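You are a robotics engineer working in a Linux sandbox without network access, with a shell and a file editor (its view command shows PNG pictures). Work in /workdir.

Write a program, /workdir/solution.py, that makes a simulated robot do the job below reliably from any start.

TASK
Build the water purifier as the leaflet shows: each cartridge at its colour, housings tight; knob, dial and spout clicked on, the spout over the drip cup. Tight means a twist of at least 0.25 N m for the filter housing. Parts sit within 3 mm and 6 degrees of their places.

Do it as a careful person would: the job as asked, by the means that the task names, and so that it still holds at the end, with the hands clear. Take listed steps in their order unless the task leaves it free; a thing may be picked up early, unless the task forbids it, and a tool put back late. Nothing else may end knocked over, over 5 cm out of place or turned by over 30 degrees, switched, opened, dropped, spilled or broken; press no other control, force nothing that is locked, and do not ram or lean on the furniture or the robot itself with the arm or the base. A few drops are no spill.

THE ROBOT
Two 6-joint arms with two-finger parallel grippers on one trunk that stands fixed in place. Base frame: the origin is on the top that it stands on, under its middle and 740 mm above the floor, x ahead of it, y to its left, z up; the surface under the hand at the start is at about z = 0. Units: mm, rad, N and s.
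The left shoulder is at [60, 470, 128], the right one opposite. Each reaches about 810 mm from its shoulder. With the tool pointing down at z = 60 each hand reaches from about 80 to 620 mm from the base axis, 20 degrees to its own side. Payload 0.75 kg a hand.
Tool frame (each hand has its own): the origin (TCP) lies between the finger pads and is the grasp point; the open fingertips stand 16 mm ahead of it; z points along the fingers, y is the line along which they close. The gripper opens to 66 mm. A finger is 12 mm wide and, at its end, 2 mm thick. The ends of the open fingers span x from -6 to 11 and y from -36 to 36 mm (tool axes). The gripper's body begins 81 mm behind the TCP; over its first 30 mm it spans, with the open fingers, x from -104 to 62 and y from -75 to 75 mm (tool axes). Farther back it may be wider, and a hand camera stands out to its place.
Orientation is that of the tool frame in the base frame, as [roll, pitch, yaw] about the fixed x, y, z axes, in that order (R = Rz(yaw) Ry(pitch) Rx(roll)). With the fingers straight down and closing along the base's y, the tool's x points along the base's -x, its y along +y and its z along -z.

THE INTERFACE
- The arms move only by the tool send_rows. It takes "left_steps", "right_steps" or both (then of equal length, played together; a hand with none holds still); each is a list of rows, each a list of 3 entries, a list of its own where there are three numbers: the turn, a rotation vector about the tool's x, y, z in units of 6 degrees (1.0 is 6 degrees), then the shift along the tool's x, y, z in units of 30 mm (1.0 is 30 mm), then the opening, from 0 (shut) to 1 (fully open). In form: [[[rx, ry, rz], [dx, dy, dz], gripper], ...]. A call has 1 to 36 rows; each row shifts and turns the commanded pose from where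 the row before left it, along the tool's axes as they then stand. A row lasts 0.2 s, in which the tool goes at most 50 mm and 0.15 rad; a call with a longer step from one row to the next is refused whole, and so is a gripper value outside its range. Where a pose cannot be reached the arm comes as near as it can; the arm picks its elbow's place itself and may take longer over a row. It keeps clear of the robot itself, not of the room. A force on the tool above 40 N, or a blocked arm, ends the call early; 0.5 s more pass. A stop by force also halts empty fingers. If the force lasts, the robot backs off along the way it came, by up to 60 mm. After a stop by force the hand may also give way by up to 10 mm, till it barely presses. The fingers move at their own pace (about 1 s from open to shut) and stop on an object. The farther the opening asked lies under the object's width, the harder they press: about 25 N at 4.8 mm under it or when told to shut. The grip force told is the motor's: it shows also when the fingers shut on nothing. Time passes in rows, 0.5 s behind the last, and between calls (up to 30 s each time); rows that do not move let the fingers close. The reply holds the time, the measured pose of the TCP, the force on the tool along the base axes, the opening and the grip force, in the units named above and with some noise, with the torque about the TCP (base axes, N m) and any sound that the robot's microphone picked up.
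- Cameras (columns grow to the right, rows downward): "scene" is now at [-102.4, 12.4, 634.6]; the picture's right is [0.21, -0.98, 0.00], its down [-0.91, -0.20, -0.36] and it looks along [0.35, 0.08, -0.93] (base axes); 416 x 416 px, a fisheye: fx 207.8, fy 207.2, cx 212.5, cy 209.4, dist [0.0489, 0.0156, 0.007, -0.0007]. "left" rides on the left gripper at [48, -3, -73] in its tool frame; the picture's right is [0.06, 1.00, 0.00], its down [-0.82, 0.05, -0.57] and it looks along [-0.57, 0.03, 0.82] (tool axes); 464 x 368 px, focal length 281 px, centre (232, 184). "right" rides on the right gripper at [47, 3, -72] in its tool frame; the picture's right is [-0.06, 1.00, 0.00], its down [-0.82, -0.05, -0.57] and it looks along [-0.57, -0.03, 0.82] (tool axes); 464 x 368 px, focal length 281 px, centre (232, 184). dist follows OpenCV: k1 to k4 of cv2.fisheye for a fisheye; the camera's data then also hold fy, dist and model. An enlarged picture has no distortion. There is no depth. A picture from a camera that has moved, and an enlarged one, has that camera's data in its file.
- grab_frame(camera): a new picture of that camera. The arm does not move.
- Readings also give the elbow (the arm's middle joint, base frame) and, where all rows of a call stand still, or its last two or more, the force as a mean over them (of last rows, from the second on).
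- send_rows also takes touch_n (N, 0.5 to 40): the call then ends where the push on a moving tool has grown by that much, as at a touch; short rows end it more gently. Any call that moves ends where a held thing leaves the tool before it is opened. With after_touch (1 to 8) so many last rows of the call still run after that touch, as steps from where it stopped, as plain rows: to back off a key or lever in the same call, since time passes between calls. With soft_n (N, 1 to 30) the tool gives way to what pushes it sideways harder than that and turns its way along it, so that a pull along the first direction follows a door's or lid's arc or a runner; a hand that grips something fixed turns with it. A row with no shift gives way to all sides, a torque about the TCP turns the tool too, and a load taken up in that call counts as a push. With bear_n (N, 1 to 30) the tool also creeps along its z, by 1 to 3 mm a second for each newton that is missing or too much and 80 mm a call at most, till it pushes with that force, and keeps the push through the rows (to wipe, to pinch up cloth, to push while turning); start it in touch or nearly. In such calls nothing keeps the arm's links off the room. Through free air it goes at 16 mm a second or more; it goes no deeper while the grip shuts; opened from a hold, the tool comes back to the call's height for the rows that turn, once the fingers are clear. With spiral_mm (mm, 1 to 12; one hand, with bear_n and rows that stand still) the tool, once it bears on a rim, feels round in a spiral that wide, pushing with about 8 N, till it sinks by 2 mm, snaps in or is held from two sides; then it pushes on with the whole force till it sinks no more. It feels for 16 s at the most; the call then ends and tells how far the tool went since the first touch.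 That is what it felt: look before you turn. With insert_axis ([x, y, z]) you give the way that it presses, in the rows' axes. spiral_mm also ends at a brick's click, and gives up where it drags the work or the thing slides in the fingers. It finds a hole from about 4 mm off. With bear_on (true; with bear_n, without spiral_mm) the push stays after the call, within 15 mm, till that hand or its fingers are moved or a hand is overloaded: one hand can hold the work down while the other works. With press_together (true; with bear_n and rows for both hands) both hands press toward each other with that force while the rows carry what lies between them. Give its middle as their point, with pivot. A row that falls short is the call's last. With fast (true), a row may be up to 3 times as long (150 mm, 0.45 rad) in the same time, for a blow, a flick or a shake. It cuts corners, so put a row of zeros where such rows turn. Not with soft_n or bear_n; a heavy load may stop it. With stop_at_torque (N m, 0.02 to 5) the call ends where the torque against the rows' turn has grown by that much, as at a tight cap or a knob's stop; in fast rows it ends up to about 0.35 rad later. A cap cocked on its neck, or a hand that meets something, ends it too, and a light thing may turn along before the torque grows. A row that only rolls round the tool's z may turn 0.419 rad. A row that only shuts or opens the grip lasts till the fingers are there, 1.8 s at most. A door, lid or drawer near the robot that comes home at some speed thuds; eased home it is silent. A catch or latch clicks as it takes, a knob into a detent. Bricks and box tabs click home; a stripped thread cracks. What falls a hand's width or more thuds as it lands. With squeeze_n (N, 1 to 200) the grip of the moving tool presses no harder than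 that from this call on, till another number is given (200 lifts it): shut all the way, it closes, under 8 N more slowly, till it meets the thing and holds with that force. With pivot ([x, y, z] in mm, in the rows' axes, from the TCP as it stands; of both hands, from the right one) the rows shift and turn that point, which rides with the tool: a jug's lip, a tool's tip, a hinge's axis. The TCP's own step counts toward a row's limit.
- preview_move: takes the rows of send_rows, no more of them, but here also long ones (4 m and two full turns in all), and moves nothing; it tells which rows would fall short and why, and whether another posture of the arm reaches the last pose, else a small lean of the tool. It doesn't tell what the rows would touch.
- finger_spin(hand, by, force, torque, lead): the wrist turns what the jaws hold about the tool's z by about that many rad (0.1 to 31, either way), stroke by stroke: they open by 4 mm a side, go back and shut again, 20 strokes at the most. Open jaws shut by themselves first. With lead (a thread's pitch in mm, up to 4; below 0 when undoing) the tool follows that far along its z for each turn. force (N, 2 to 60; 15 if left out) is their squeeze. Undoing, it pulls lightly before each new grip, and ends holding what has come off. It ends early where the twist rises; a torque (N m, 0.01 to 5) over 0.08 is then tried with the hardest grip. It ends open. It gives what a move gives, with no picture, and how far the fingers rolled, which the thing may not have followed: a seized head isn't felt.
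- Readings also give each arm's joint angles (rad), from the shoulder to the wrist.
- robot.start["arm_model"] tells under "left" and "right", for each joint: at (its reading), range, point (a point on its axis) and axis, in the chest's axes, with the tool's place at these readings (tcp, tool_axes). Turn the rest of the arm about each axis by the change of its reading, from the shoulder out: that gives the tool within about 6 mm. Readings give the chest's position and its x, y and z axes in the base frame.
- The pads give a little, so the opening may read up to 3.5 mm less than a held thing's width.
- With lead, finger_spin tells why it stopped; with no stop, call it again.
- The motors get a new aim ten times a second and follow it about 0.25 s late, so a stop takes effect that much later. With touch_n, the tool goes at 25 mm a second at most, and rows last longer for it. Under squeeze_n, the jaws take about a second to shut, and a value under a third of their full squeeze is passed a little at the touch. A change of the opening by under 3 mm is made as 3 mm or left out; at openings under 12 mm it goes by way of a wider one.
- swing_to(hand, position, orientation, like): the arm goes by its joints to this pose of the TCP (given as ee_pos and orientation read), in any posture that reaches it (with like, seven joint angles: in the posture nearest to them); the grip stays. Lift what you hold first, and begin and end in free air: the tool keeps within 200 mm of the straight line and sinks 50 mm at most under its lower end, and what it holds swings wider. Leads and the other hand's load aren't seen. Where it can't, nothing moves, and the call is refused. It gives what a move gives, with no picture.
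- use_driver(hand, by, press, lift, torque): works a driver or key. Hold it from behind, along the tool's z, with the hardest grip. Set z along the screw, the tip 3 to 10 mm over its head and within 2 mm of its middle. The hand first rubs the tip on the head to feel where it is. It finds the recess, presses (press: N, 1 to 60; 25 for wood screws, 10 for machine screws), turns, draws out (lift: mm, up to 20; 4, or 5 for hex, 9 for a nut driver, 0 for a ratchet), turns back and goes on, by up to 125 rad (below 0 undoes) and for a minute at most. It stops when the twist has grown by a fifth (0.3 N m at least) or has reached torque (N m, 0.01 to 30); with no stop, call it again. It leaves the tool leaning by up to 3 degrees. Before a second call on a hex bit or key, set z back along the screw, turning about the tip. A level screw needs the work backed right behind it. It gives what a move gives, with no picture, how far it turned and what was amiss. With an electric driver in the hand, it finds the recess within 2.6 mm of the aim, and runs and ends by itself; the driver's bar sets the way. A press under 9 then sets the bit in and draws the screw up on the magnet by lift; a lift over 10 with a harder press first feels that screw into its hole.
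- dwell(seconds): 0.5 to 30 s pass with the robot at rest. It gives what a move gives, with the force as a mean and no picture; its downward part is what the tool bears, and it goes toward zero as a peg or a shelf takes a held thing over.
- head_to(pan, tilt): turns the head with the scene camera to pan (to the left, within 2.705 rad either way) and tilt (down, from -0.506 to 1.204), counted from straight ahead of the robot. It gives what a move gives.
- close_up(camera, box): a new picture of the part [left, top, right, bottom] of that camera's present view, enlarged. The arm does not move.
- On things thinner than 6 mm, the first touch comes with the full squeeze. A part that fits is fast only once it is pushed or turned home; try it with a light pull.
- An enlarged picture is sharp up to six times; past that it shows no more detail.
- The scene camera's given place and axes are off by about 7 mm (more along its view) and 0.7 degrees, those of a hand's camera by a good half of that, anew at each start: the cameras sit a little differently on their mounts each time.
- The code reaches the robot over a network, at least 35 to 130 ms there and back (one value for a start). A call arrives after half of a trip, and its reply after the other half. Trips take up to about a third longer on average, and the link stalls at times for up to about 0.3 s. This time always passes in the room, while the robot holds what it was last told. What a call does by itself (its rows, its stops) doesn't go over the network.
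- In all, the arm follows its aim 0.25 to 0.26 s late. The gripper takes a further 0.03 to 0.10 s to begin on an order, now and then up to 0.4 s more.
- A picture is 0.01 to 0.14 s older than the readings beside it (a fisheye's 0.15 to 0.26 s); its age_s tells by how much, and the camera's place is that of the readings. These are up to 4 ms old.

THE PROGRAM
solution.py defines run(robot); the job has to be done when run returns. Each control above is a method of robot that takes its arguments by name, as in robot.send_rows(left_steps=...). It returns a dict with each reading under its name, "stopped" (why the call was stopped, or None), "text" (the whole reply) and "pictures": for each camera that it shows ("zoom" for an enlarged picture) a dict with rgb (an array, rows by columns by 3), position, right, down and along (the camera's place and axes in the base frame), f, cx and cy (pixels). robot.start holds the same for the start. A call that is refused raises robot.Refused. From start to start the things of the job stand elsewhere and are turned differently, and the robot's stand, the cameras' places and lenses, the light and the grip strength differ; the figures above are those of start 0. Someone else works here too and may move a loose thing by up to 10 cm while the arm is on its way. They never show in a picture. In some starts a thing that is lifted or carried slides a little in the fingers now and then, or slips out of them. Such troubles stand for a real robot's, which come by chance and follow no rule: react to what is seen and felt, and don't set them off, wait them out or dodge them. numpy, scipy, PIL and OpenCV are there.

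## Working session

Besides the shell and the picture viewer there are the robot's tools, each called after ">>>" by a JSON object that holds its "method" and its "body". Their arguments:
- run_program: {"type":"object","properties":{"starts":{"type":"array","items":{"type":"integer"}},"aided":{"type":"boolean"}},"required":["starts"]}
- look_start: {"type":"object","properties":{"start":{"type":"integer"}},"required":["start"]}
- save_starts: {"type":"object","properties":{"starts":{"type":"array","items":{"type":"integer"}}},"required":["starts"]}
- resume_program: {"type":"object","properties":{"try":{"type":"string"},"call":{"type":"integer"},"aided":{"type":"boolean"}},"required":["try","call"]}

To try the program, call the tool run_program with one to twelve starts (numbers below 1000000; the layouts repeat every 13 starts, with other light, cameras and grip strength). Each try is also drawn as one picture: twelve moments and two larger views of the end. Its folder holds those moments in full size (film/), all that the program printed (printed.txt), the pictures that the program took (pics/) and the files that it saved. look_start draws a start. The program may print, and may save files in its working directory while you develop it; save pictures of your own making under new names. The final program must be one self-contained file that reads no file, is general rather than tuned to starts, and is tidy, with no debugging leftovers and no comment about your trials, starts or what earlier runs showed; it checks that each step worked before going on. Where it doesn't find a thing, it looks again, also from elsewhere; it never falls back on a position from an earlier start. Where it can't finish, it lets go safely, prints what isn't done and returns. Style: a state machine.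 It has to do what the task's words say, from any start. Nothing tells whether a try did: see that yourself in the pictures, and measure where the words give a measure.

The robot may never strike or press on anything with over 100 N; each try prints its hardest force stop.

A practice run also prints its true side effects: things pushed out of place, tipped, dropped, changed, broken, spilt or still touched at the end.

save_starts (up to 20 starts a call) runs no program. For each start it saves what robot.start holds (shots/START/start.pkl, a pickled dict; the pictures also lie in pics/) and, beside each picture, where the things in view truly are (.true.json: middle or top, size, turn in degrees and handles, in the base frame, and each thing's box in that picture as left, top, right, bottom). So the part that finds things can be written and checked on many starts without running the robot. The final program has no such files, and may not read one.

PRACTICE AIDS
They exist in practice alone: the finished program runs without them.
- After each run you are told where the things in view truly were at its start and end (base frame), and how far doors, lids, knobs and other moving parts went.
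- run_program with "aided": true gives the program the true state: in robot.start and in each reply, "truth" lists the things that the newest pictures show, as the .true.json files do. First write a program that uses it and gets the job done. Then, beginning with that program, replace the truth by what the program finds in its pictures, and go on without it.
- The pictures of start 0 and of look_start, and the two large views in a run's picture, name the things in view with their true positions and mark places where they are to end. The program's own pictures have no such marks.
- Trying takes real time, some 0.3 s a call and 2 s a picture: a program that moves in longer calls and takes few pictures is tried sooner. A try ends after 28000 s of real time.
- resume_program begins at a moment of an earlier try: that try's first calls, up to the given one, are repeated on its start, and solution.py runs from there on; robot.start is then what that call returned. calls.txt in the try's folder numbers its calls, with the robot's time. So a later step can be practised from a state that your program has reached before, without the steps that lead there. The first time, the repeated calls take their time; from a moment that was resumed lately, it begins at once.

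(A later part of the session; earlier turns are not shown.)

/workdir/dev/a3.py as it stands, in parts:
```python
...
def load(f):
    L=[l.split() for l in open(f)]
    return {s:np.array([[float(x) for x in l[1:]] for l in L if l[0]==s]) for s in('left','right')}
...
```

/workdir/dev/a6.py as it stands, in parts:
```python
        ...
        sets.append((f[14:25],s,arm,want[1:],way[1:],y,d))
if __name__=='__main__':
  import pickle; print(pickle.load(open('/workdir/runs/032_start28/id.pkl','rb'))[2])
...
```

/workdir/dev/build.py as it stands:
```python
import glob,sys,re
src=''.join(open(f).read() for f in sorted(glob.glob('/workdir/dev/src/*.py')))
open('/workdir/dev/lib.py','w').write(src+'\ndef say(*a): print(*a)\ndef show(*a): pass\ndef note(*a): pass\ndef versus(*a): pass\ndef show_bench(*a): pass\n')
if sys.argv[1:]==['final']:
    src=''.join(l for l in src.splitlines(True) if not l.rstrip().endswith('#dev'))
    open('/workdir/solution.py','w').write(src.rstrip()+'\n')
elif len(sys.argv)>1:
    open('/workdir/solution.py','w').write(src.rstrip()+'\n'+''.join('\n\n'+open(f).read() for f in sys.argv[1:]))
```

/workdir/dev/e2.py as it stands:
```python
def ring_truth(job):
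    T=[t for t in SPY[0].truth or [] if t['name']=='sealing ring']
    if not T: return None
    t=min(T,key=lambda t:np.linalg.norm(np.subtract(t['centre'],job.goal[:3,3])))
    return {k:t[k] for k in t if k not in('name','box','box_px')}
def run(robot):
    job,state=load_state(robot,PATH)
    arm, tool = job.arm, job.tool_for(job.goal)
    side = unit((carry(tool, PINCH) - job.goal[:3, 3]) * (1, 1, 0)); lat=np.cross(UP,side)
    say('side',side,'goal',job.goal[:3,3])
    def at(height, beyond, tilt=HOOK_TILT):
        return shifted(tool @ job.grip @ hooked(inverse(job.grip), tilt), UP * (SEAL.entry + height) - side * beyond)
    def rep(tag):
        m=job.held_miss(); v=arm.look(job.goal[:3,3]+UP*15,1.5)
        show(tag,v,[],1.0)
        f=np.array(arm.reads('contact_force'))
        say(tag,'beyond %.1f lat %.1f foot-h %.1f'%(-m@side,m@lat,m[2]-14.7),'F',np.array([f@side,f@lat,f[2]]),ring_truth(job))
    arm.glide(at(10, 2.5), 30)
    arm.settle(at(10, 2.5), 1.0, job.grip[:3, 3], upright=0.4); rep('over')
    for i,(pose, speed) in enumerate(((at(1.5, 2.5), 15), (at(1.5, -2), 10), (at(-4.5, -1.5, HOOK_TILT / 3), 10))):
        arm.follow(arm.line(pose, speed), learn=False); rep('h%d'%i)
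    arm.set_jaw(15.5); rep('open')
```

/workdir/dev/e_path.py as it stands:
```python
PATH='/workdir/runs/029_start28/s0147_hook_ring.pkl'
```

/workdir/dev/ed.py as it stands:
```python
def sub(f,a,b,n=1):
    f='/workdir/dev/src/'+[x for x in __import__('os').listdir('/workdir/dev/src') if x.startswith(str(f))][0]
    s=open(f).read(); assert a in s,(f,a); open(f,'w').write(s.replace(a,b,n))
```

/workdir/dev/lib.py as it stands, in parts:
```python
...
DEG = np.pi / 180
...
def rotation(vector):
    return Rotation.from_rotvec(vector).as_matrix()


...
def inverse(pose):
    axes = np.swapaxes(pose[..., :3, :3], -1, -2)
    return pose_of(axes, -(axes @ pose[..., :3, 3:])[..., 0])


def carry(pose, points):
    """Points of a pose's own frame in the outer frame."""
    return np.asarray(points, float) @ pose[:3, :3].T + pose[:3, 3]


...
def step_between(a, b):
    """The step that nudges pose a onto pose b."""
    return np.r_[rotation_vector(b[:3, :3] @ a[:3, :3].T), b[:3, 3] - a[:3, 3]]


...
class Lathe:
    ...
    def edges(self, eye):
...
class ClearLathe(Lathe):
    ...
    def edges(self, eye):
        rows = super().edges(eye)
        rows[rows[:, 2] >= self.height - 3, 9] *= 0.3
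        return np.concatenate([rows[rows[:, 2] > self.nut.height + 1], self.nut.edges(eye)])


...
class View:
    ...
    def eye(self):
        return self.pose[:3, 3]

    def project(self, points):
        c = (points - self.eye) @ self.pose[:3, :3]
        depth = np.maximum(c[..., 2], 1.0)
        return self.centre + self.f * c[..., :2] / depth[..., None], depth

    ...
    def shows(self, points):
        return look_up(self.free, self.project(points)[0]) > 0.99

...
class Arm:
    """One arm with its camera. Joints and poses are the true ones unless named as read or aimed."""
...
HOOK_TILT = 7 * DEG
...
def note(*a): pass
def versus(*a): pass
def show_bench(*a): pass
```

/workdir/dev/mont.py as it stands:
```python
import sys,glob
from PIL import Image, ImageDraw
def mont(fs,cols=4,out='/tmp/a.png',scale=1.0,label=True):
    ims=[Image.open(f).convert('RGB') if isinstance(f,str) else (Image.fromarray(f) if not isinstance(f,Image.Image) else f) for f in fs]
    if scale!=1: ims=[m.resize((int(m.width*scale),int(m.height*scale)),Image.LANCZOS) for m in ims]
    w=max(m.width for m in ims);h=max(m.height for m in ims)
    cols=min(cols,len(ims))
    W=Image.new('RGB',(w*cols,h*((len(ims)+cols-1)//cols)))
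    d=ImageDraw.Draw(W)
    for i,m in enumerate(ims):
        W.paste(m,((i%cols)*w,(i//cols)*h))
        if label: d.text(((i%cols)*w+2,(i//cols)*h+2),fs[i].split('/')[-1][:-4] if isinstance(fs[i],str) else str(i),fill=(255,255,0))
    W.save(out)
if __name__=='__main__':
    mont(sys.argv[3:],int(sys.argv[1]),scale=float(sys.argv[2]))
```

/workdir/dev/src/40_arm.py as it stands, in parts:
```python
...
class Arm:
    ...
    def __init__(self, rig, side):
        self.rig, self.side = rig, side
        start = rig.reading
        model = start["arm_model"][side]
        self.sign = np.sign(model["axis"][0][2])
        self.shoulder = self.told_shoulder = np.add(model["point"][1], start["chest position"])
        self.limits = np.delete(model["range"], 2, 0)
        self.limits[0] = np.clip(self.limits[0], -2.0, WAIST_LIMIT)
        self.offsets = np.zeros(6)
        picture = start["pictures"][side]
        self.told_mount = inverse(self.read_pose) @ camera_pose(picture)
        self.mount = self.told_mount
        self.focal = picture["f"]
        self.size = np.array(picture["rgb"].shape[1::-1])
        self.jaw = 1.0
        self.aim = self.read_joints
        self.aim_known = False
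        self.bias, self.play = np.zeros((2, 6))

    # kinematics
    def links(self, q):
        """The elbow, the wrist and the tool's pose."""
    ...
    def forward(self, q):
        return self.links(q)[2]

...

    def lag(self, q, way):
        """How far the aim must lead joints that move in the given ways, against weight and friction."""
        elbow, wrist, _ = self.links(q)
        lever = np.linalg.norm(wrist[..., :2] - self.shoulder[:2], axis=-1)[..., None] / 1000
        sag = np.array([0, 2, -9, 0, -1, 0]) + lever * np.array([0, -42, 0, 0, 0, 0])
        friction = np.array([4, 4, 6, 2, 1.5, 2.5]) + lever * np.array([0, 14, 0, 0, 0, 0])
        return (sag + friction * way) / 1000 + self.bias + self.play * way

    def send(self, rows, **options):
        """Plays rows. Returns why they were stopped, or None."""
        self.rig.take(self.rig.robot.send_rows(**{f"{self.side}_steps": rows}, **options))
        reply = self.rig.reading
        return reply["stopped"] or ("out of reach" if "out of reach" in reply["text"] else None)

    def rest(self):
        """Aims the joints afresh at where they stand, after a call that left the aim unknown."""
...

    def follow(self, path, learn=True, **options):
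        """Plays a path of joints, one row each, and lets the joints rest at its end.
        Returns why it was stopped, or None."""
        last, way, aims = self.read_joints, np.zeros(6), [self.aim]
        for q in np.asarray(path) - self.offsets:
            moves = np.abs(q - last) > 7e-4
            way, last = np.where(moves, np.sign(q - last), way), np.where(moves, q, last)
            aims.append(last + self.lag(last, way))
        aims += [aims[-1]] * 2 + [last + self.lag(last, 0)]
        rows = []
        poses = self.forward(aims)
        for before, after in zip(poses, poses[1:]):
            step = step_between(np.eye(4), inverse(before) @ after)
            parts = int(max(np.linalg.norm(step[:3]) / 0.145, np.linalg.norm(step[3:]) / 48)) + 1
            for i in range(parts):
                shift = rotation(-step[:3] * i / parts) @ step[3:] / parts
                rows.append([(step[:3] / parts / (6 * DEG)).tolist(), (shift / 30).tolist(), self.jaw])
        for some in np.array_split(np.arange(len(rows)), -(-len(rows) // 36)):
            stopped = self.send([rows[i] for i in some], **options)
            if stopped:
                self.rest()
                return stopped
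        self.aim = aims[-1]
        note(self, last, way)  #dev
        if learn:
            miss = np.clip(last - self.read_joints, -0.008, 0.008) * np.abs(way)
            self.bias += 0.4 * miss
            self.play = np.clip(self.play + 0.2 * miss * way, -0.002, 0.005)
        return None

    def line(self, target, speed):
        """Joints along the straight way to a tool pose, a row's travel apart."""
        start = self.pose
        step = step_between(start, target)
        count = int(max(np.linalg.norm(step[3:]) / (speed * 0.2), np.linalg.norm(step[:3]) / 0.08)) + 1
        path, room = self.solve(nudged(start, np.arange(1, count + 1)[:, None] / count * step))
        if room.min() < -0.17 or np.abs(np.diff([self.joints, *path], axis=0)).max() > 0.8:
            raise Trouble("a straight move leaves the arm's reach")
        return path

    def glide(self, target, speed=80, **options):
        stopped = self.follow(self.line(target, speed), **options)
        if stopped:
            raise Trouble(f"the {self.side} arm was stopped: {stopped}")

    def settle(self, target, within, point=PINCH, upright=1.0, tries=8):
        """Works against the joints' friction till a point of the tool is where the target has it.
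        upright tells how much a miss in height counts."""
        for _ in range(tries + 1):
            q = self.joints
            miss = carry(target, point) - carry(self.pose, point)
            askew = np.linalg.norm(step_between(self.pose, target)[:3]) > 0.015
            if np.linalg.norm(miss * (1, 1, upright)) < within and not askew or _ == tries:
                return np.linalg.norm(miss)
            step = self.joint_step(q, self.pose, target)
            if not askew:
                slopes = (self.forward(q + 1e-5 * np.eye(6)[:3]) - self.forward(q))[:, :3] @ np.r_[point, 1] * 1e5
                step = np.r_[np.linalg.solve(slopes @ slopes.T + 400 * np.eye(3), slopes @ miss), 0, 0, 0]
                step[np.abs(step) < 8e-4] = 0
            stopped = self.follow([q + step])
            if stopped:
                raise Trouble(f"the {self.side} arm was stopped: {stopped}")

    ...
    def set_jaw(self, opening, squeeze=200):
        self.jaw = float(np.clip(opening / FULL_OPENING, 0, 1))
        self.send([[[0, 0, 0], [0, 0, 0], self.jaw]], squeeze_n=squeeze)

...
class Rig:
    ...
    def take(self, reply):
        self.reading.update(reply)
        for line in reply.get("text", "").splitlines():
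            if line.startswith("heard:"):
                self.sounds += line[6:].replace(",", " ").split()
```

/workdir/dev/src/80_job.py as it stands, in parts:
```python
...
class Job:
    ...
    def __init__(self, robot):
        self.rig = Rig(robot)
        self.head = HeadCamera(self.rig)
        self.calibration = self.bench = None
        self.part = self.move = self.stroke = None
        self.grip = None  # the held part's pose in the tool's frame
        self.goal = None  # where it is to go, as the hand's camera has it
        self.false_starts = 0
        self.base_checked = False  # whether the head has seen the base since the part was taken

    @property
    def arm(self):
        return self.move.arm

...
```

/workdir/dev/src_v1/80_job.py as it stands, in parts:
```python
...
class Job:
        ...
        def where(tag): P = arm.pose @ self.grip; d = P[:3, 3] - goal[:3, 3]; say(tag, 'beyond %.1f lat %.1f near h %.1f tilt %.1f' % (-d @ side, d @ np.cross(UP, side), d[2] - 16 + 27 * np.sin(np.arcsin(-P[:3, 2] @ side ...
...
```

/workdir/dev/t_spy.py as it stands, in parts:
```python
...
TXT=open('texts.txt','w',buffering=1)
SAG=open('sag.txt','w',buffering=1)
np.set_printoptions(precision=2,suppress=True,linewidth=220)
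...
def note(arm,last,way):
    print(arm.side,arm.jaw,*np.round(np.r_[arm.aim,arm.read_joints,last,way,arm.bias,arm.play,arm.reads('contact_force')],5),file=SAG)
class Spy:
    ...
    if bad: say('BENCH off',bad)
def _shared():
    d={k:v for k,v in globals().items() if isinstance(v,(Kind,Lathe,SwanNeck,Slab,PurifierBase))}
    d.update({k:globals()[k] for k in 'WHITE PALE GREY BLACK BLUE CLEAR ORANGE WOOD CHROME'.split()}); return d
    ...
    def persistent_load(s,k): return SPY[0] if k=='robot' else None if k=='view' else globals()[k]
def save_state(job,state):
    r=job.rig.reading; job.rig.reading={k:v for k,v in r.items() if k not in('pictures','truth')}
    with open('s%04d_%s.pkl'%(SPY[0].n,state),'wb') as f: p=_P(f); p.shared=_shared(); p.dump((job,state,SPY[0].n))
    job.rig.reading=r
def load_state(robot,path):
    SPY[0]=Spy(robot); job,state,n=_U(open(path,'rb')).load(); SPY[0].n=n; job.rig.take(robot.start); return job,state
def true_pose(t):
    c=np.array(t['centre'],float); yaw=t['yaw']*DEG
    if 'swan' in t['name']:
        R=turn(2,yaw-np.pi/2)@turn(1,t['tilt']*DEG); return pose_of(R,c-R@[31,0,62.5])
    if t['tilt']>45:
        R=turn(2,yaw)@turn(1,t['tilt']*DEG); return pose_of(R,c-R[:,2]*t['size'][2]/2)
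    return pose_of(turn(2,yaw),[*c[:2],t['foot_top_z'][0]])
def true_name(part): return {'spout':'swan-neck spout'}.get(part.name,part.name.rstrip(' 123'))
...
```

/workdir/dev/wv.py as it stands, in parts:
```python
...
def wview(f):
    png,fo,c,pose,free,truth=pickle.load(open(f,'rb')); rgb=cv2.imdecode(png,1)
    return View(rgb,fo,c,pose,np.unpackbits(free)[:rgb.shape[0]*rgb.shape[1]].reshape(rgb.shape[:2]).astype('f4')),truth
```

```bash
cd /workdir/dev; cp -r src src_v2; python3 - <<'EOF'
from ed import sub
s=open('src/40_arm.py').read()
a=s.index('    def lag(self'); b=s.index('    def send(self')
s=s[:a]+'''    def lag(self, q, way):
        """How far the aim must lead joints that move in the given ways, against weight and friction."""
        lever = np.linalg.norm(self.links(q)[1][:2] - self.shoulder[:2])
        return SAG + lever * SAG_PER_MM + self.friction * way + self.drift

'''+s[b:]
a=s.index('    def follow(self'); b=s.index('    def line(self')
s=s[:a]+'''    def follow(self, path, free=True, relax=True, **options):
        """Plays a path of joints, one row each, and takes the aim's lead back at its end if it is to relax.
        A move through free air also tells how the aim has drifted. Returns why it was stopped, or None."""
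        start = last = self.read_joints
        way, aims = np.zeros(6), [self.aim]
        for i, q in enumerate(np.asarray(path) - self.offsets):
            moves = np.abs(q - last) > 7e-4
            way, last = np.where(moves, np.sign(q - last), way), np.where(moves, q, last)
            self.drift = self.drift * (0.87 if i else 1)
            aims.append(last + self.lag(last, way))
        if relax:
            aims += [aims[-1]] * 2 + [last + self.lag(last, 0)]
        rows = []
        poses = self.forward(aims)
        for before, after in zip(poses, poses[1:]):
            step = step_between(np.eye(4), inverse(before) @ after)
            parts = int(max(np.linalg.norm(step[:3]) / 0.145, np.linalg.norm(step[3:]) / 48)) + 1
            for i in range(parts):
                shift = rotation(-step[:3] * i / parts) @ step[3:] / parts
                rows.append([(step[:3] / parts / (6 * DEG)).tolist(), (shift / 30).tolist(), self.jaw])
        for some in np.array_split(np.arange(len(rows)), -(-len(rows) // 36)):
            stopped = self.send([rows[i] for i in some], **options)
            if stopped:
                self.rest()
                return stopped
        self.aim = aims[-1]
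        note(self, last, way)  #dev
        if free:
            now = self.read_joints
            went = np.where(way != 0, way, np.sign(now - start) * (np.abs(now - start) > 0.0015))
            miss = np.clip(last - now + self.friction * (way - went) / 2, -0.012, 0.012)
            self.drift = self.drift + 0.7 * miss * np.abs(went)
            self.friction = np.clip(self.friction + 0.04 * miss * way, 0.6 * FRICTION, 1.4 * FRICTION)
        return None

'''+s[b:]
s=s.replace("        self.bias, self.play = np.zeros((2, 6))\n","        self.drift, self.friction = np.zeros(6), FRICTION\n")
s=s.replace("in the tool's frame\n\n\nclass Trouble","""in the tool's frame
# By how much (rad) each joint stays behind its aim.
SAG, SAG_PER_MM = np.array([0, 4, -10, 0, 0, 0]) / 1000, np.array([0, -5e-5, 0, 0, 0, 0])
FRICTION = np.array([4.6, 10, 7, 3, 3, 4]) / 1000


class Trouble""")
s=s.replace("stopped = self.follow([q + step])","stopped = self.follow([q + step], relax=False)")
open('src/40_arm.py','w').write(s)
s=open('src/80_job.py').read().replace('learn=False','free=False'); open('src/80_job.py','w').write(s)
s=open('t_spy.py').read().replace('arm.bias,arm.play','arm.drift,arm.friction')
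s=s.replace("job.rig.take(robot.start); return job,state","job.rig.take(robot.start); upgrade(job); return job,state")
s=s.replace("def load_state","""def upgrade(job):
    for a in job.rig.arms:
        if not hasattr(a,'drift'): a.drift,a.friction=np.zeros(6),FRICTION
def load_state""")
open('t_spy.py','w').write(s)
s=open('e2.py').read()
a=s.index('    arm.glide(at(10'); 
s=s[:a]+'''    arm.glide(at(10, 3), 30)
    arm.settle(at(10, 3), 1.0, job.grip[:3, 3], upright=0.4); rep('over')
    for i,(pose, speed) in enumerate(((at(1.5, 3), 15), (at(1.5, -4), 10),(at(1.5, -9), 10),(at(1.5, -14), 10), (at(-5, -9, HOOK_TILT / 3), 10))):
        arm.follow(arm.line(pose, speed), free=False); rep('h%d'%i)
    arm.set_jaw(15.5); rep('open')
'''
s=s.replace("ring_truth(job))","*[ring_truth(job)[k] for k in ('centre','tilt','size')])")
open('e2.py','w').write(s)
EOF
python3 build.py t_spy.py e_path.py e2.py
```

```text
(no output)
```

>>> {"method": "resume_program", "body": {"try": "029_start28", "call": 147, "aided": true}}

```text
start 28: the program crashed; ended at 243 s after 0 calls; force stops 0; side effects: pur seal1 is still touched; picture: runs/034_start28/film.png
truly, at the start (base frame, mm): purifier base middle [301.0, -6.0, 28.0], turned -94.0 degrees; sealing ring middle [339.0, 240.0, 17.0], turned -92.0 degrees; sediment cartridge middle [306.0, -378.0, 48.0], turned -127.0 degrees; sealing ring middle [343.0, 330.0, 17.0], turned -92.0 degrees; carbon cartridge middle [278.0, -508.0, 48.0], turned -112.0 degrees; membrane cartridge middle [378.0, -318.0, 48.0], turned 9.0 degrees; spout collar middle [437.0, 26.0, 5.0], turned 36.0 degrees; drip cup middle [158.0, -49.0, 11.0], turned -156.0 degrees; drip grille middle [160.0, 108.0, 5.0], turned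 -17.0 degrees; filter housing middle [368.0, -227.0, 57.0], turned -88.0 degrees; filter housing middle [486.0, -342.0, 29.0], turned 0.0 degrees; filter housing middle [524.0, -465.0, 29.0], turned 176.0 degrees; swan-neck spout middle [210.0, -223.0, 73.0], turned -97.0 degrees; flow knob middle [335.0, -463.0, 10.0], turned -86.0 degrees; month dial middle [85.0, -239.0, 7.0], turned -165.0 degrees; peg block middle [233.0, -226.0, 14.0], turned -97.0 degrees
truly, at the end (base frame, mm): purifier base middle [301.0, -6.0, 28.0], turned -94.0 degrees; sealing ring middle [337.0, 23.0, 29.0], turned -106.0 degrees; sediment cartridge middle [306.0, -378.0, 48.0], turned -127.0 degrees; sealing ring middle [328.0, -63.0, 57.0], turned -140.0 degrees; carbon cartridge middle [278.0, -508.0, 48.0], turned -112.0 degrees; sealing ring middle [344.0, 107.0, 29.0], turned -141.0 degrees; membrane cartridge middle [378.0, -318.0, 48.0], turned 9.0 degrees; drip cup middle [158.0, -49.0, 11.0], turned -156.0 degrees; drip grille middle [160.0, 108.0, 5.0], turned -17.0 degrees; filter housing middle [368.0, -227.0, 57.0], turned -88.0 degrees; filter housing middle [486.0, -342.0, 29.0], turned 0.0 degrees; filter housing middle [524.0, -465.0, 29.0], turned 176.0 degrees; swan-neck spout middle [210.0, -223.0, 73.0], turned -97.0 degrees; flow knob middle [335.0, -463.0, 10.0], turned -86.0 degrees; month dial middle [85.0, -239.0, 7.0], turned -165.0 degrees; peg block middle [233.0, -226.0, 14.0], turned -97.0 degrees
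Traceback (most recent call last):
  File "solution.py", line 2355, in run
    arm.glide(at(10, 3), 30)
    ~~~~~~~~~^^^^^^^^^^^^^^^
  File "solution.py", line 934, in glide
    stopped = self.follow(self.line(target, speed), **options)
  File "solution.py", line 897, in follow
    aims.append(last + self.lag(last, way))
                       ~~~~~~~~^^^^^^^^^^^
  File "solution.py", line 860, in lag
    return SAG + lever * SAG_PER_MM + self.friction * way + self.drift
           ~~~~^~~~~~~~~~~~~~~~~~~~
TypeError: unsupported operand type(s) for +: '_io.TextIOWrapper' and 'float'
```

```bash
cd /workdir/runs/034_start28; cat log.txt | cut -c1-330; python3 ../../dev/mont.py 3 0.8 $(ls v*.jpg | tail -6)
```

```text
side [-0.97 -0.26  0.  ] goal [331.38 -56.33  25.5 ]ls: cannot access 'v*.jpg': No such file or directory
Traceback (most recent call last):
  File "/workdir/runs/034_start28/../../dev/mont.py", line 15, in <module>
    mont(sys.argv[3:],int(sys.argv[1]),scale=float(sys.argv[2]))
    ~~~~^^^^^^^^^^^^^^^^^^^^^^^^^^^^^^^^^^^^^^^^^^^^^^^^^^^^^^^^
  File "/workdir/runs/034_start28/../../dev/mont.py", line 6, in mont
    w=max(m.width for m in ims);h=max(m.height for m in ims)
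ValueError: max() iterable argument is empty
```

View /tmp/a.png

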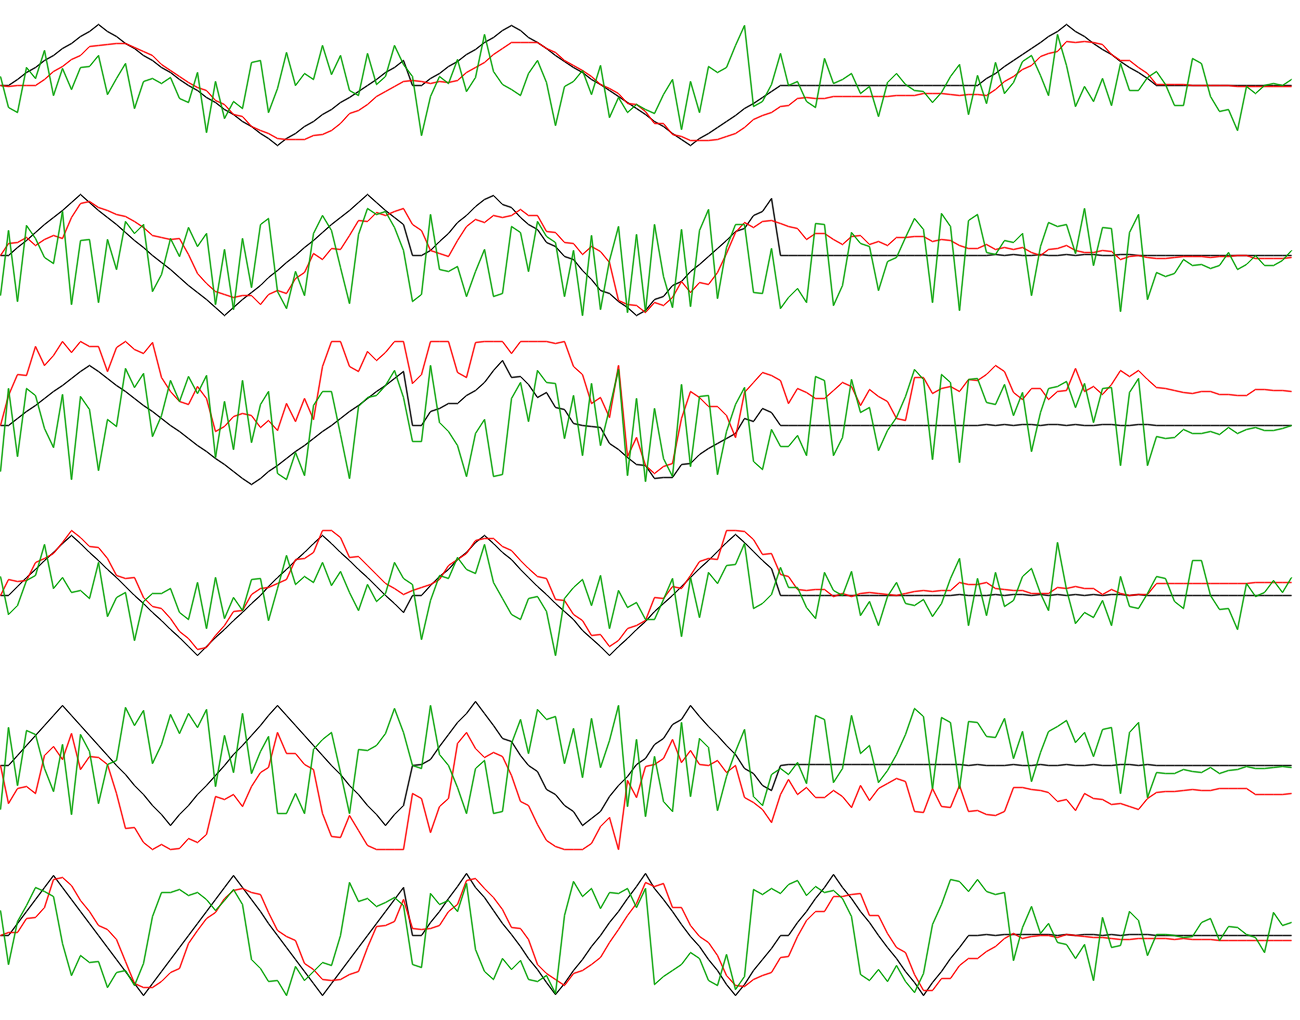

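```bash
cd /workdir/dev; sed -i 's/^SAG=open/SAGF=open/; s/file=SAG)/file=SAGF)/' t_spy.py; python3 build.py t_spy.py e_path.py e2.py; rm /tmp/a.png
```

```text
(no output)
```

>>> {"method": "resume_program", "body": {"try": "029_start28", "call": 147, "aided": true}}

```text
start 28: the program ran to its end; ended at 261 s after 17 calls; force stops 0; side effects: none; picture: runs/035_start28/film.png
truly, at the start (base frame, mm): purifier base middle [301.0, -6.0, 28.0], turned -94.0 degrees; sealing ring middle [339.0, 240.0, 17.0], turned -92.0 degrees; sediment cartridge middle [306.0, -378.0, 48.0], turned -127.0 degrees; sealing ring middle [343.0, 330.0, 17.0], turned -92.0 degrees; carbon cartridge middle [278.0, -508.0, 48.0], turned -112.0 degrees; membrane cartridge middle [378.0, -318.0, 48.0], turned 9.0 degrees; spout collar middle [437.0, 26.0, 5.0], turned 36.0 degrees; drip cup middle [158.0, -49.0, 11.0], turned -156.0 degrees; drip grille middle [160.0, 108.0, 5.0], turned -17.0 degrees; filter housing middle [368.0, -227.0, 57.0], turned -88.0 degrees; filter housing middle [486.0, -342.0, 29.0], turned 0.0 degrees; filter housing middle [524.0, -465.0, 29.0], turned 176.0 degrees; swan-neck spout middle [210.0, -223.0, 73.0], turned -97.0 degrees; flow knob middle [335.0, -463.0, 10.0], turned -86.0 degrees; month dial middle [85.0, -239.0, 7.0], turned -165.0 degrees; peg block middle [233.0, -226.0, 14.0], turned -97.0 degrees
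truly, at the end (base frame, mm): purifier base middle [301.0, -5.0, 28.0], turned -94.0 degrees; sealing ring middle [337.0, 23.0, 29.0], turned -106.0 degrees; sediment cartridge middle [306.0, -378.0, 48.0], turned -127.0 degrees; sealing ring middle [331.0, -60.0, 29.0], turned -139.0 degrees; carbon cartridge middle [278.0, -508.0, 48.0], turned -112.0 degrees; sealing ring middle [344.0, 107.0, 29.0], turned -141.0 degrees; membrane cartridge middle [378.0, -318.0, 48.0], turned 9.0 degrees; drip cup middle [158.0, -49.0, 11.0], turned -156.0 degrees; drip grille middle [160.0, 108.0, 5.0], turned -17.0 degrees; filter housing middle [368.0, -227.0, 57.0], turned -88.0 degrees; filter housing middle [486.0, -342.0, 29.0], turned 0.0 degrees; filter housing middle [524.0, -465.0, 29.0], turned 176.0 degrees; swan-neck spout middle [210.0, -223.0, 73.0], turned -97.0 degrees; flow knob middle [335.0, -463.0, 10.0], turned -86.0 degrees; month dial middle [85.0, -239.0, 7.0], turned -165.0 degrees; peg block middle [233.0, -226.0, 14.0], turned -97.0 degrees
```

```bash
cd /workdir/runs/035_start28; cat log.txt | cut -c1-330; python3 ../../dev/mont.py 3 0.8 $(ls v*.jpg | tail -6)
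```

```text
side [-0.97 -0.26  0.  ] goal [331.38 -56.33  25.5 ]
over beyond 2.5 lat -0.3 foot-h 9.0 F [ 0.72 -0.4  -3.  ] [334.0, -60.0, 52.0] 6 [59.0, 59.0, 5.0]
h0 beyond 1.4 lat 0.3 foot-h -1.9 F [-0.07  4.78 -0.2 ] [333.0, -60.0, 42.0] 7 [59.0, 59.0, 5.0]
h1 beyond -0.1 lat 0.1 foot-h -3.2 F [-3.21 12.76  1.2 ] [331.0, -60.0, 40.0] 6 [59.0, 59.0, 5.0]
h2 beyond 0.3 lat -0.4 foot-h -0.4 F [-1.4   5.24 -0.5 ] [331.0, -60.0, 42.0] 9 [59.0, 59.0, 5.0]
h3 beyond 0.0 lat -0.6 foot-h -0.7 F [-2.1  -3.58 -4.  ] [331.0, -60.0, 42.0] 8 [59.0, 59.0, 5.0]
h4 beyond -0.1 lat -0.3 foot-h -0.1 F [-1.88 -7.05 -1.7 ] [331.0, -61.0, 41.0] 6 [59.0, 59.0, 5.0]
open beyond -7.5 lat 0.8 foot-h -0.8 F [-1.59  6.84  0.8 ] [331.0, -60.0, 29.0] 0 [59.0, 59.0, 5.0]
```

View /tmp/a.png

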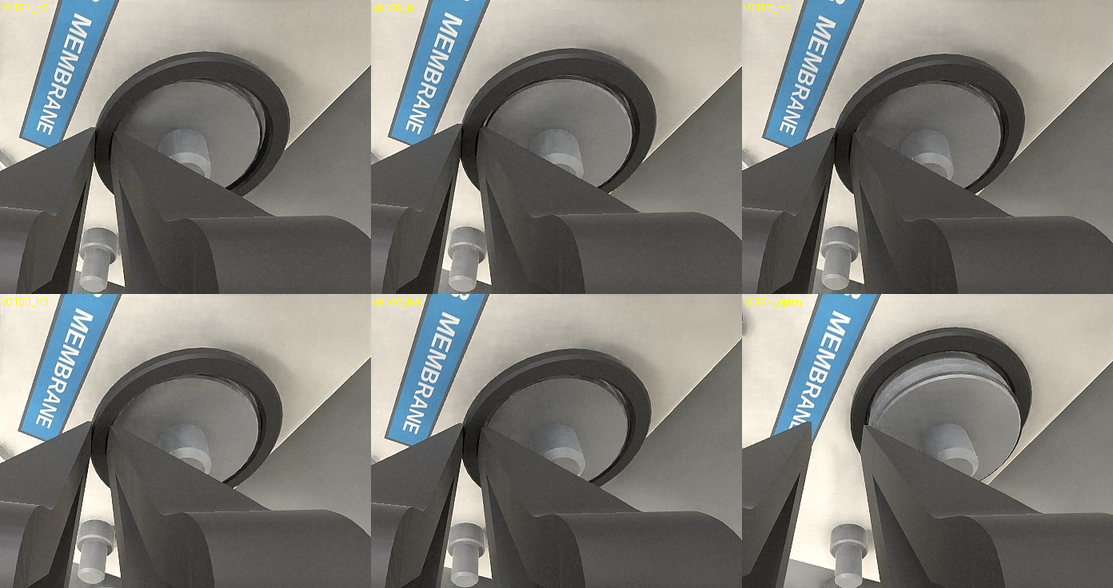

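```bash
cd /workdir
cd runs; grep -vE "search|^head base|choose|survey|-- [0-9]+ (plan|approach|release)" 029_start29/log.txt | sed -n '/PLAN filter housing/,$p' | head -62 | cut -c1-215
```

```text
PLAN filter housing 2 right merit 1.41 seat leans 24 24 from [ 419.24 -281.19    0.02] truth [ 1.5  1.5 -0.5  0.1  0. ]
-- 265 locate 378 real 631
sight filter housing 2 found 0.67 vis 0.69 [ 0.34 -0.53  0.    1.29  2.43  1.81] truth [2.3 3.5 1.3 0.8 0. ]
-- 267 grasp 378 real 632
grasp err 0.8 opening 53.3 force 32.6 shift [0.43 1.36 0.21]
-- 272 lift 388 real 641
grip [0.51 0.5  0.51] vis 0.59 [-0.23  0.89  0.11  0.13  0.09  1.74] opening 53.3 truth [ 2.7  3.1 18.7  0.5  1. ] before [ 2.7  2.8 20.3  1.2  1. ]
-- 274 bring 390 real 644
-- 275 align 395 real 651
grip [0.53 0.63 0.57] vis 0.53 [-0.46  0.49  0.21  5.34  0.01 13.73] opening 53.3 truth [-2.   1.9  0.   0.5  1. ] before [-1.7  1.5 14.7  0.3  1. ]
TROUBLE align the filter housing 2 has slid in the fingers
-- 276 withdraw 395 real 652
grip [0.72 0.69 0.25] vis 0.53 [ 0.31 -1.42 -0.12  1.63  0.24  1.83] opening 53.3 truth [ 4.1  3.1  1.2 23.  24. ] before [ 4.6  3.2  3.5 24.4 24. ]
-- 288 bring 402 real 669
-- 289 align 409 real 676
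grip [0.75 0.75 0.68] vis 0.53 [-0.12 -0.29  0.08  0.68  0.57 -0.75] opening 53.3 truth [-3.2  0.9 -1.4  0.5  1. ] before [-2.6  1.7 -1.8  0.4  1. ]
base found 0.00 vis 0.00 [0. 0. 0. 0. 0. 0.] sd [1.2  1.2  0.71]
aligned 3.4 [ -1.17  -3.18 110.63]
-- 300 insert 422 real 693
down to 99 [-1.79 -5.38 96.25] [1.2, 1.8, -2.6]
down to 8 [-2.46 -7.42  9.62] [-1.0, -2.5, -1.7]
-- 304 inspect 433 real 713
sight filter housing 2 found 0.72 vis 0.40 [ 0.62 -0.11 -0.   -2.76 -3.22 -1.23] truth [-1.9  1.3 -2.7  0.6  0. ]
TROUBLE inspect the filter housing 2 does not sit right
TRUTH filter housing 2 [-33.  30.] z[42.0, 155.0] tilt 0 yaw -19 base [274.0, 54.0, 28.0] 13.0
-- 306 retreat 433 real 714
BENCH off [('filter housing 2', None)]
PLAN filter housing 2 right merit 1.28 seat leans 54 37 from [ 485.21 -423.45   28.37] truth [ 2.1  1.2 -1.9 91.3 91. ]
-- 319 locate 449 real 734
sight filter housing 2 found 0.46 vis 1.00 [ 0.67 -0.62 -2.58 12.86  7.4   4.31] truth [13.1 10.3  1.5 92.2 91. ]
TROUBLE locate the filter housing 2 has been shifted
-- 321 retreat 449 real 735
BENCH off [('filter housing 2', array([13.1, 10.3,  1.5, 92.2, 91. ])), ('filter housing 1', None)]
PLAN filter housing 2 right merit 1.29 seat leans 55 37 from [ 498.07 -416.06   32.68] truth [13.1 10.3  1.5 92.2 91. ]
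-- 335 locate 468 real 756
sight filter housing 2 found 0.57 vis 1.00 [-0.2   0.14  1.73 -7.38 -5.28  2.01] truth [ 6.9  3.8  3.7 92.  91. ]
-- 337 grasp 468 real 758
grasp err 0.7 opening 53.5 force 32.9 shift [-0.5   0.19 -0.31]
-- 344 lift 480 real 767
grip [0.62 0.62 0.51] vis 0.97 [ 0.08  0.08  0.1  -0.56 -0.19 -0.67] opening 53.5 truth [ 6.5  3.4  4.5 91.5 91. ] before [ 6.4  3.7  3.7 91.6 91. ]
-- 346 bring 482 real 770
-- 347 align 489 real 780
grip [0.56 0.56 0.58] vis 0.97 [-0.1  -0.49 -0.02 -1.25 -0.29  2.29] opening 53.5 truth [-2.   1.5 -3.3  0.3  0. ] before [-1.7  1.5 -0.8  0.3  0. ]
base found 0.75 vis 0.32 [ 0.04  0.01 -0.03 -0.54 -0.98 -0.13] sd [0.25 0.18 0.56]
aligned 9.0 [ -1.2    2.32 118.61]
-- 358 insert 503 real 810
down to 99 [ -2.04   4.69 118.59] [-4.4, -8.2, 16.5]
spiral None [ -6.25   9.01 116.31] [1.9, 2.2, 12.9]
TROUBLE insert the filter housing 2 does not go on
-- 361 withdraw 522 real 855
grip [0.04 0.58 0.51] vis 0.98 [ 1.81 23.49  0.73 -3.82  0.83  4.99] opening 53.8 truth [11.6  2.9 -8.9 12.7 12. ] before [19.8  3.3  4.  35.9 12. ]
-- 372 bring 528 real 872
-- 373 align 533 real 876
grip [0.53 0.56 0.57] vis 0.98 [-0.64 -0.06  0.02  0.58 -0.82 -0.28] opening 53.8 truth [  8.3   3.4 -10.6   2.1   3. ] before [  8.6   3.9 -11.    2.3   3. ]
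-- 374 set_down 533 real 877
down to -2 [-5.74 -8.87 -6.29] [0.3, -0.4, -1.3]
-- 378 inspect 540 real 883
sight filter housing 2 found 0.36 vis 1.00 [ 1.34  0.36  0.   -7.49 -2.64 -5.05] truth [ 7.7  7.7 -5.6  1.4  0. ]
TRUTH filter housing 2 [-31.  34.] z[41.0, 154.0] tilt 0 yaw -16 base [274.0, 54.0, 28.0] 13.0
BENCH off [('filter housing 2', array([ 7.7,  7.7, -5.6,  1.4,  0. ])), ('filter housing 1', array([ 26.6, -33. , -28.6,  90. ,   0. ]))]
PLAN filter housing 2 right merit 1.42 seat leans 31 31 from [ 282.51 -442.64   -5.05] truth [ 7.7  7.7 -5.6  1.4  0. ]
-- 391 locate 550 real 900
```

```bash
cd /workdir/runs/029_start29; ls v02[6-9]* v03[0-4]* | tr '\n' ' '; python3 ../../dev/mont.py 3 0.75 v0267_sight.jpg v0274_grip.jpg v0306_sight.jpg v0321_sight.jpg v0337_sight.jpg v0348_grip.jpg
```

```text
v0263_bench.jpg v0267_sight.jpg v0274_grip.jpg v0276_grip.jpg v0280_grip.jpg v0290_grip.jpg v0291_base.jpg v0306_sight.jpg v0317_bench.jpg v0321_sight.jpg v0333_bench.jpg v0337_sight.jpg v0346_grip.jpg v0348_grip.jpg v0349_base.jpg 
```

View /tmp/a.png

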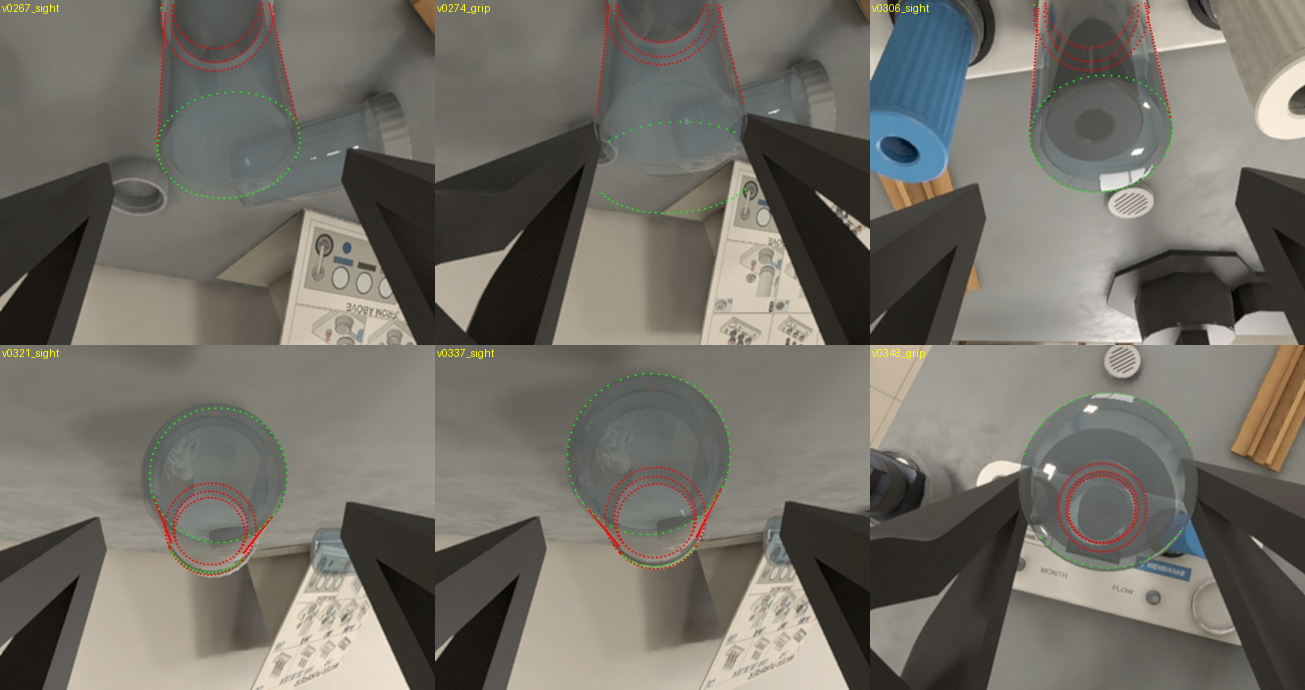

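```bash
cd /workdir/dev; cat wv.py; cat > h1.py <<'EOF'
from lib import *
import pickle,glob,re,sys,os
np.set_printoptions(precision=2,suppress=True,linewidth=200)
src=open('t_spy.py').read()
exec(src[src.index('def _shared'):src.index('def save_state')]); exec(src[src.index('def true_pose'):src.index('def versus')])
SPY=[None]; Spy=type('Spy',(),{})
class U(_U):
    def find_class(s,m,n): return globals()[n] if n in globals() and not m.startswith(('numpy','scipy')) else super().find_class(m,n)
from wv import wview
def state(f): return U(open(f,'rb')).load()
def cases(pattern,name):
    for d in sorted(glob.glob('/workdir/runs/'+pattern)):
        S=sorted(glob.glob(d+'/s[0-9]*.pkl'),key=os.path.getmtime); N=[int(f.split('/')[-1][1:5]) for f in S]; base=None
        for w in sorted(glob.glob(d+'/w[0-9]*.pkl')):
            n=int(w.split('/')[-1][1:5]); T=pickle.load(open(w,'rb'))[-1] or []
            base=next((t for t in T if 'base' in t['name']),base)
            if 'bench' in w: continue
            f=[s for s,k in zip(S,N) if k<n][-1]; job=state(f)[0]
            if job.part is None or not job.part.name.startswith(name): continue
            fix=job.bench.base@inverse(true_pose(base)); view=wview(w)[0]
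            near=job.part.pose if job.grip is None else view.pose@inverse(job.arm.mount)@job.grip
            ts=[t for t in T if t['name']==true_name(job.part)]
            if not ts or near is None: continue
            t=min(ts,key=lambda t:np.linalg.norm(carry(fix,t['centre'])-near[:3,3]))
            yield w,job,view,t,fix,near
def draw(view,items,scale=1.0,gain=1.0):
    im=view.rgb; im=(im-im.mean())*gain+im.mean()+15
    im=cv2.resize(im.clip(0,255).astype('u1'),None,fx=scale,fy=scale,interpolation=cv2.INTER_CUBIC)
    for shape,pose in items:
        e=shape.edges(carry(inverse(pose),view.eye))[::2]; P=carry(pose,e[:,:3]); u=view.project(P)[0]
        for a,w,ok in zip(u,e[:,9],view.shows(P)):
            if ok: cv2.circle(im,tuple(((a*scale-.5)*8).astype(int).tolist()),6,(255,0,0) if w>.9 else (0,255,0),-1,cv2.LINE_AA,3)
    return im
def sheet(ims,cols):
    ims=ims+[ims[0]*0]*(-len(ims)%cols); cv2.imwrite('/tmp/a.png',np.vstack([np.hstack(ims[i:i+cols]) for i in range(0,len(ims),cols)])[...,::-1])
if __name__=='__main__':
    C=[c for c in cases('029*','filter') if 'base' not in c[0]]
    print(len(C))
    ims=[]
    for w,job,view,t,fix,near in C[::len(C)//12][:12]:
        print(w[14:],t['tilt'],t['centre']); ims.append(draw(view,[],0.8,2.0))
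    sheet(ims,4)
EOF
python3 h1.py
```

```text
from lib import *
import pickle
def wview(f):
    png,fo,c,pose,free,truth=pickle.load(open(f,'rb')); rgb=cv2.imdecode(png,1)
    return View(rgb,fo,c,pose,np.unpackbits(free)[:rgb.shape[0]*rgb.shape[1]].reshape(rgb.shape[:2]).astype('f4')),truth
70
029_start27/w0378_sight.pkl 91 [415.0, -480.0, 29.0]
029_start27/w0475_grip.pkl 91 [453.0, -310.0, 54.0]
029_start27/w0543_grip.pkl 1 [229.0, -321.0, 89.0]
029_start27/w0586_sight.pkl 2 [218.0, 47.0, 98.0]
029_start29/w0267_sight.pkl 0 [423.0, -277.0, 57.0]
029_start29/w0306_sight.pkl 0 [235.0, 76.0, 99.0]
029_start29/w0364_grip.pkl 12 [302.0, -506.0, 245.0]
029_start29/w0403_grip.pkl 0 [236.0, 80.0, 98.0]
029_start29/w0467_sight.pkl 91 [357.0, -437.0, 29.0]
029_start30/w0366_grip.pkl 1 [406.0, -6.0, 202.0]
029_start30/w0424_grip.pkl 35 [315.0, -504.0, 252.0]
029_start30/w0479_sight.pkl 0 [274.0, -428.0, 57.0]
```

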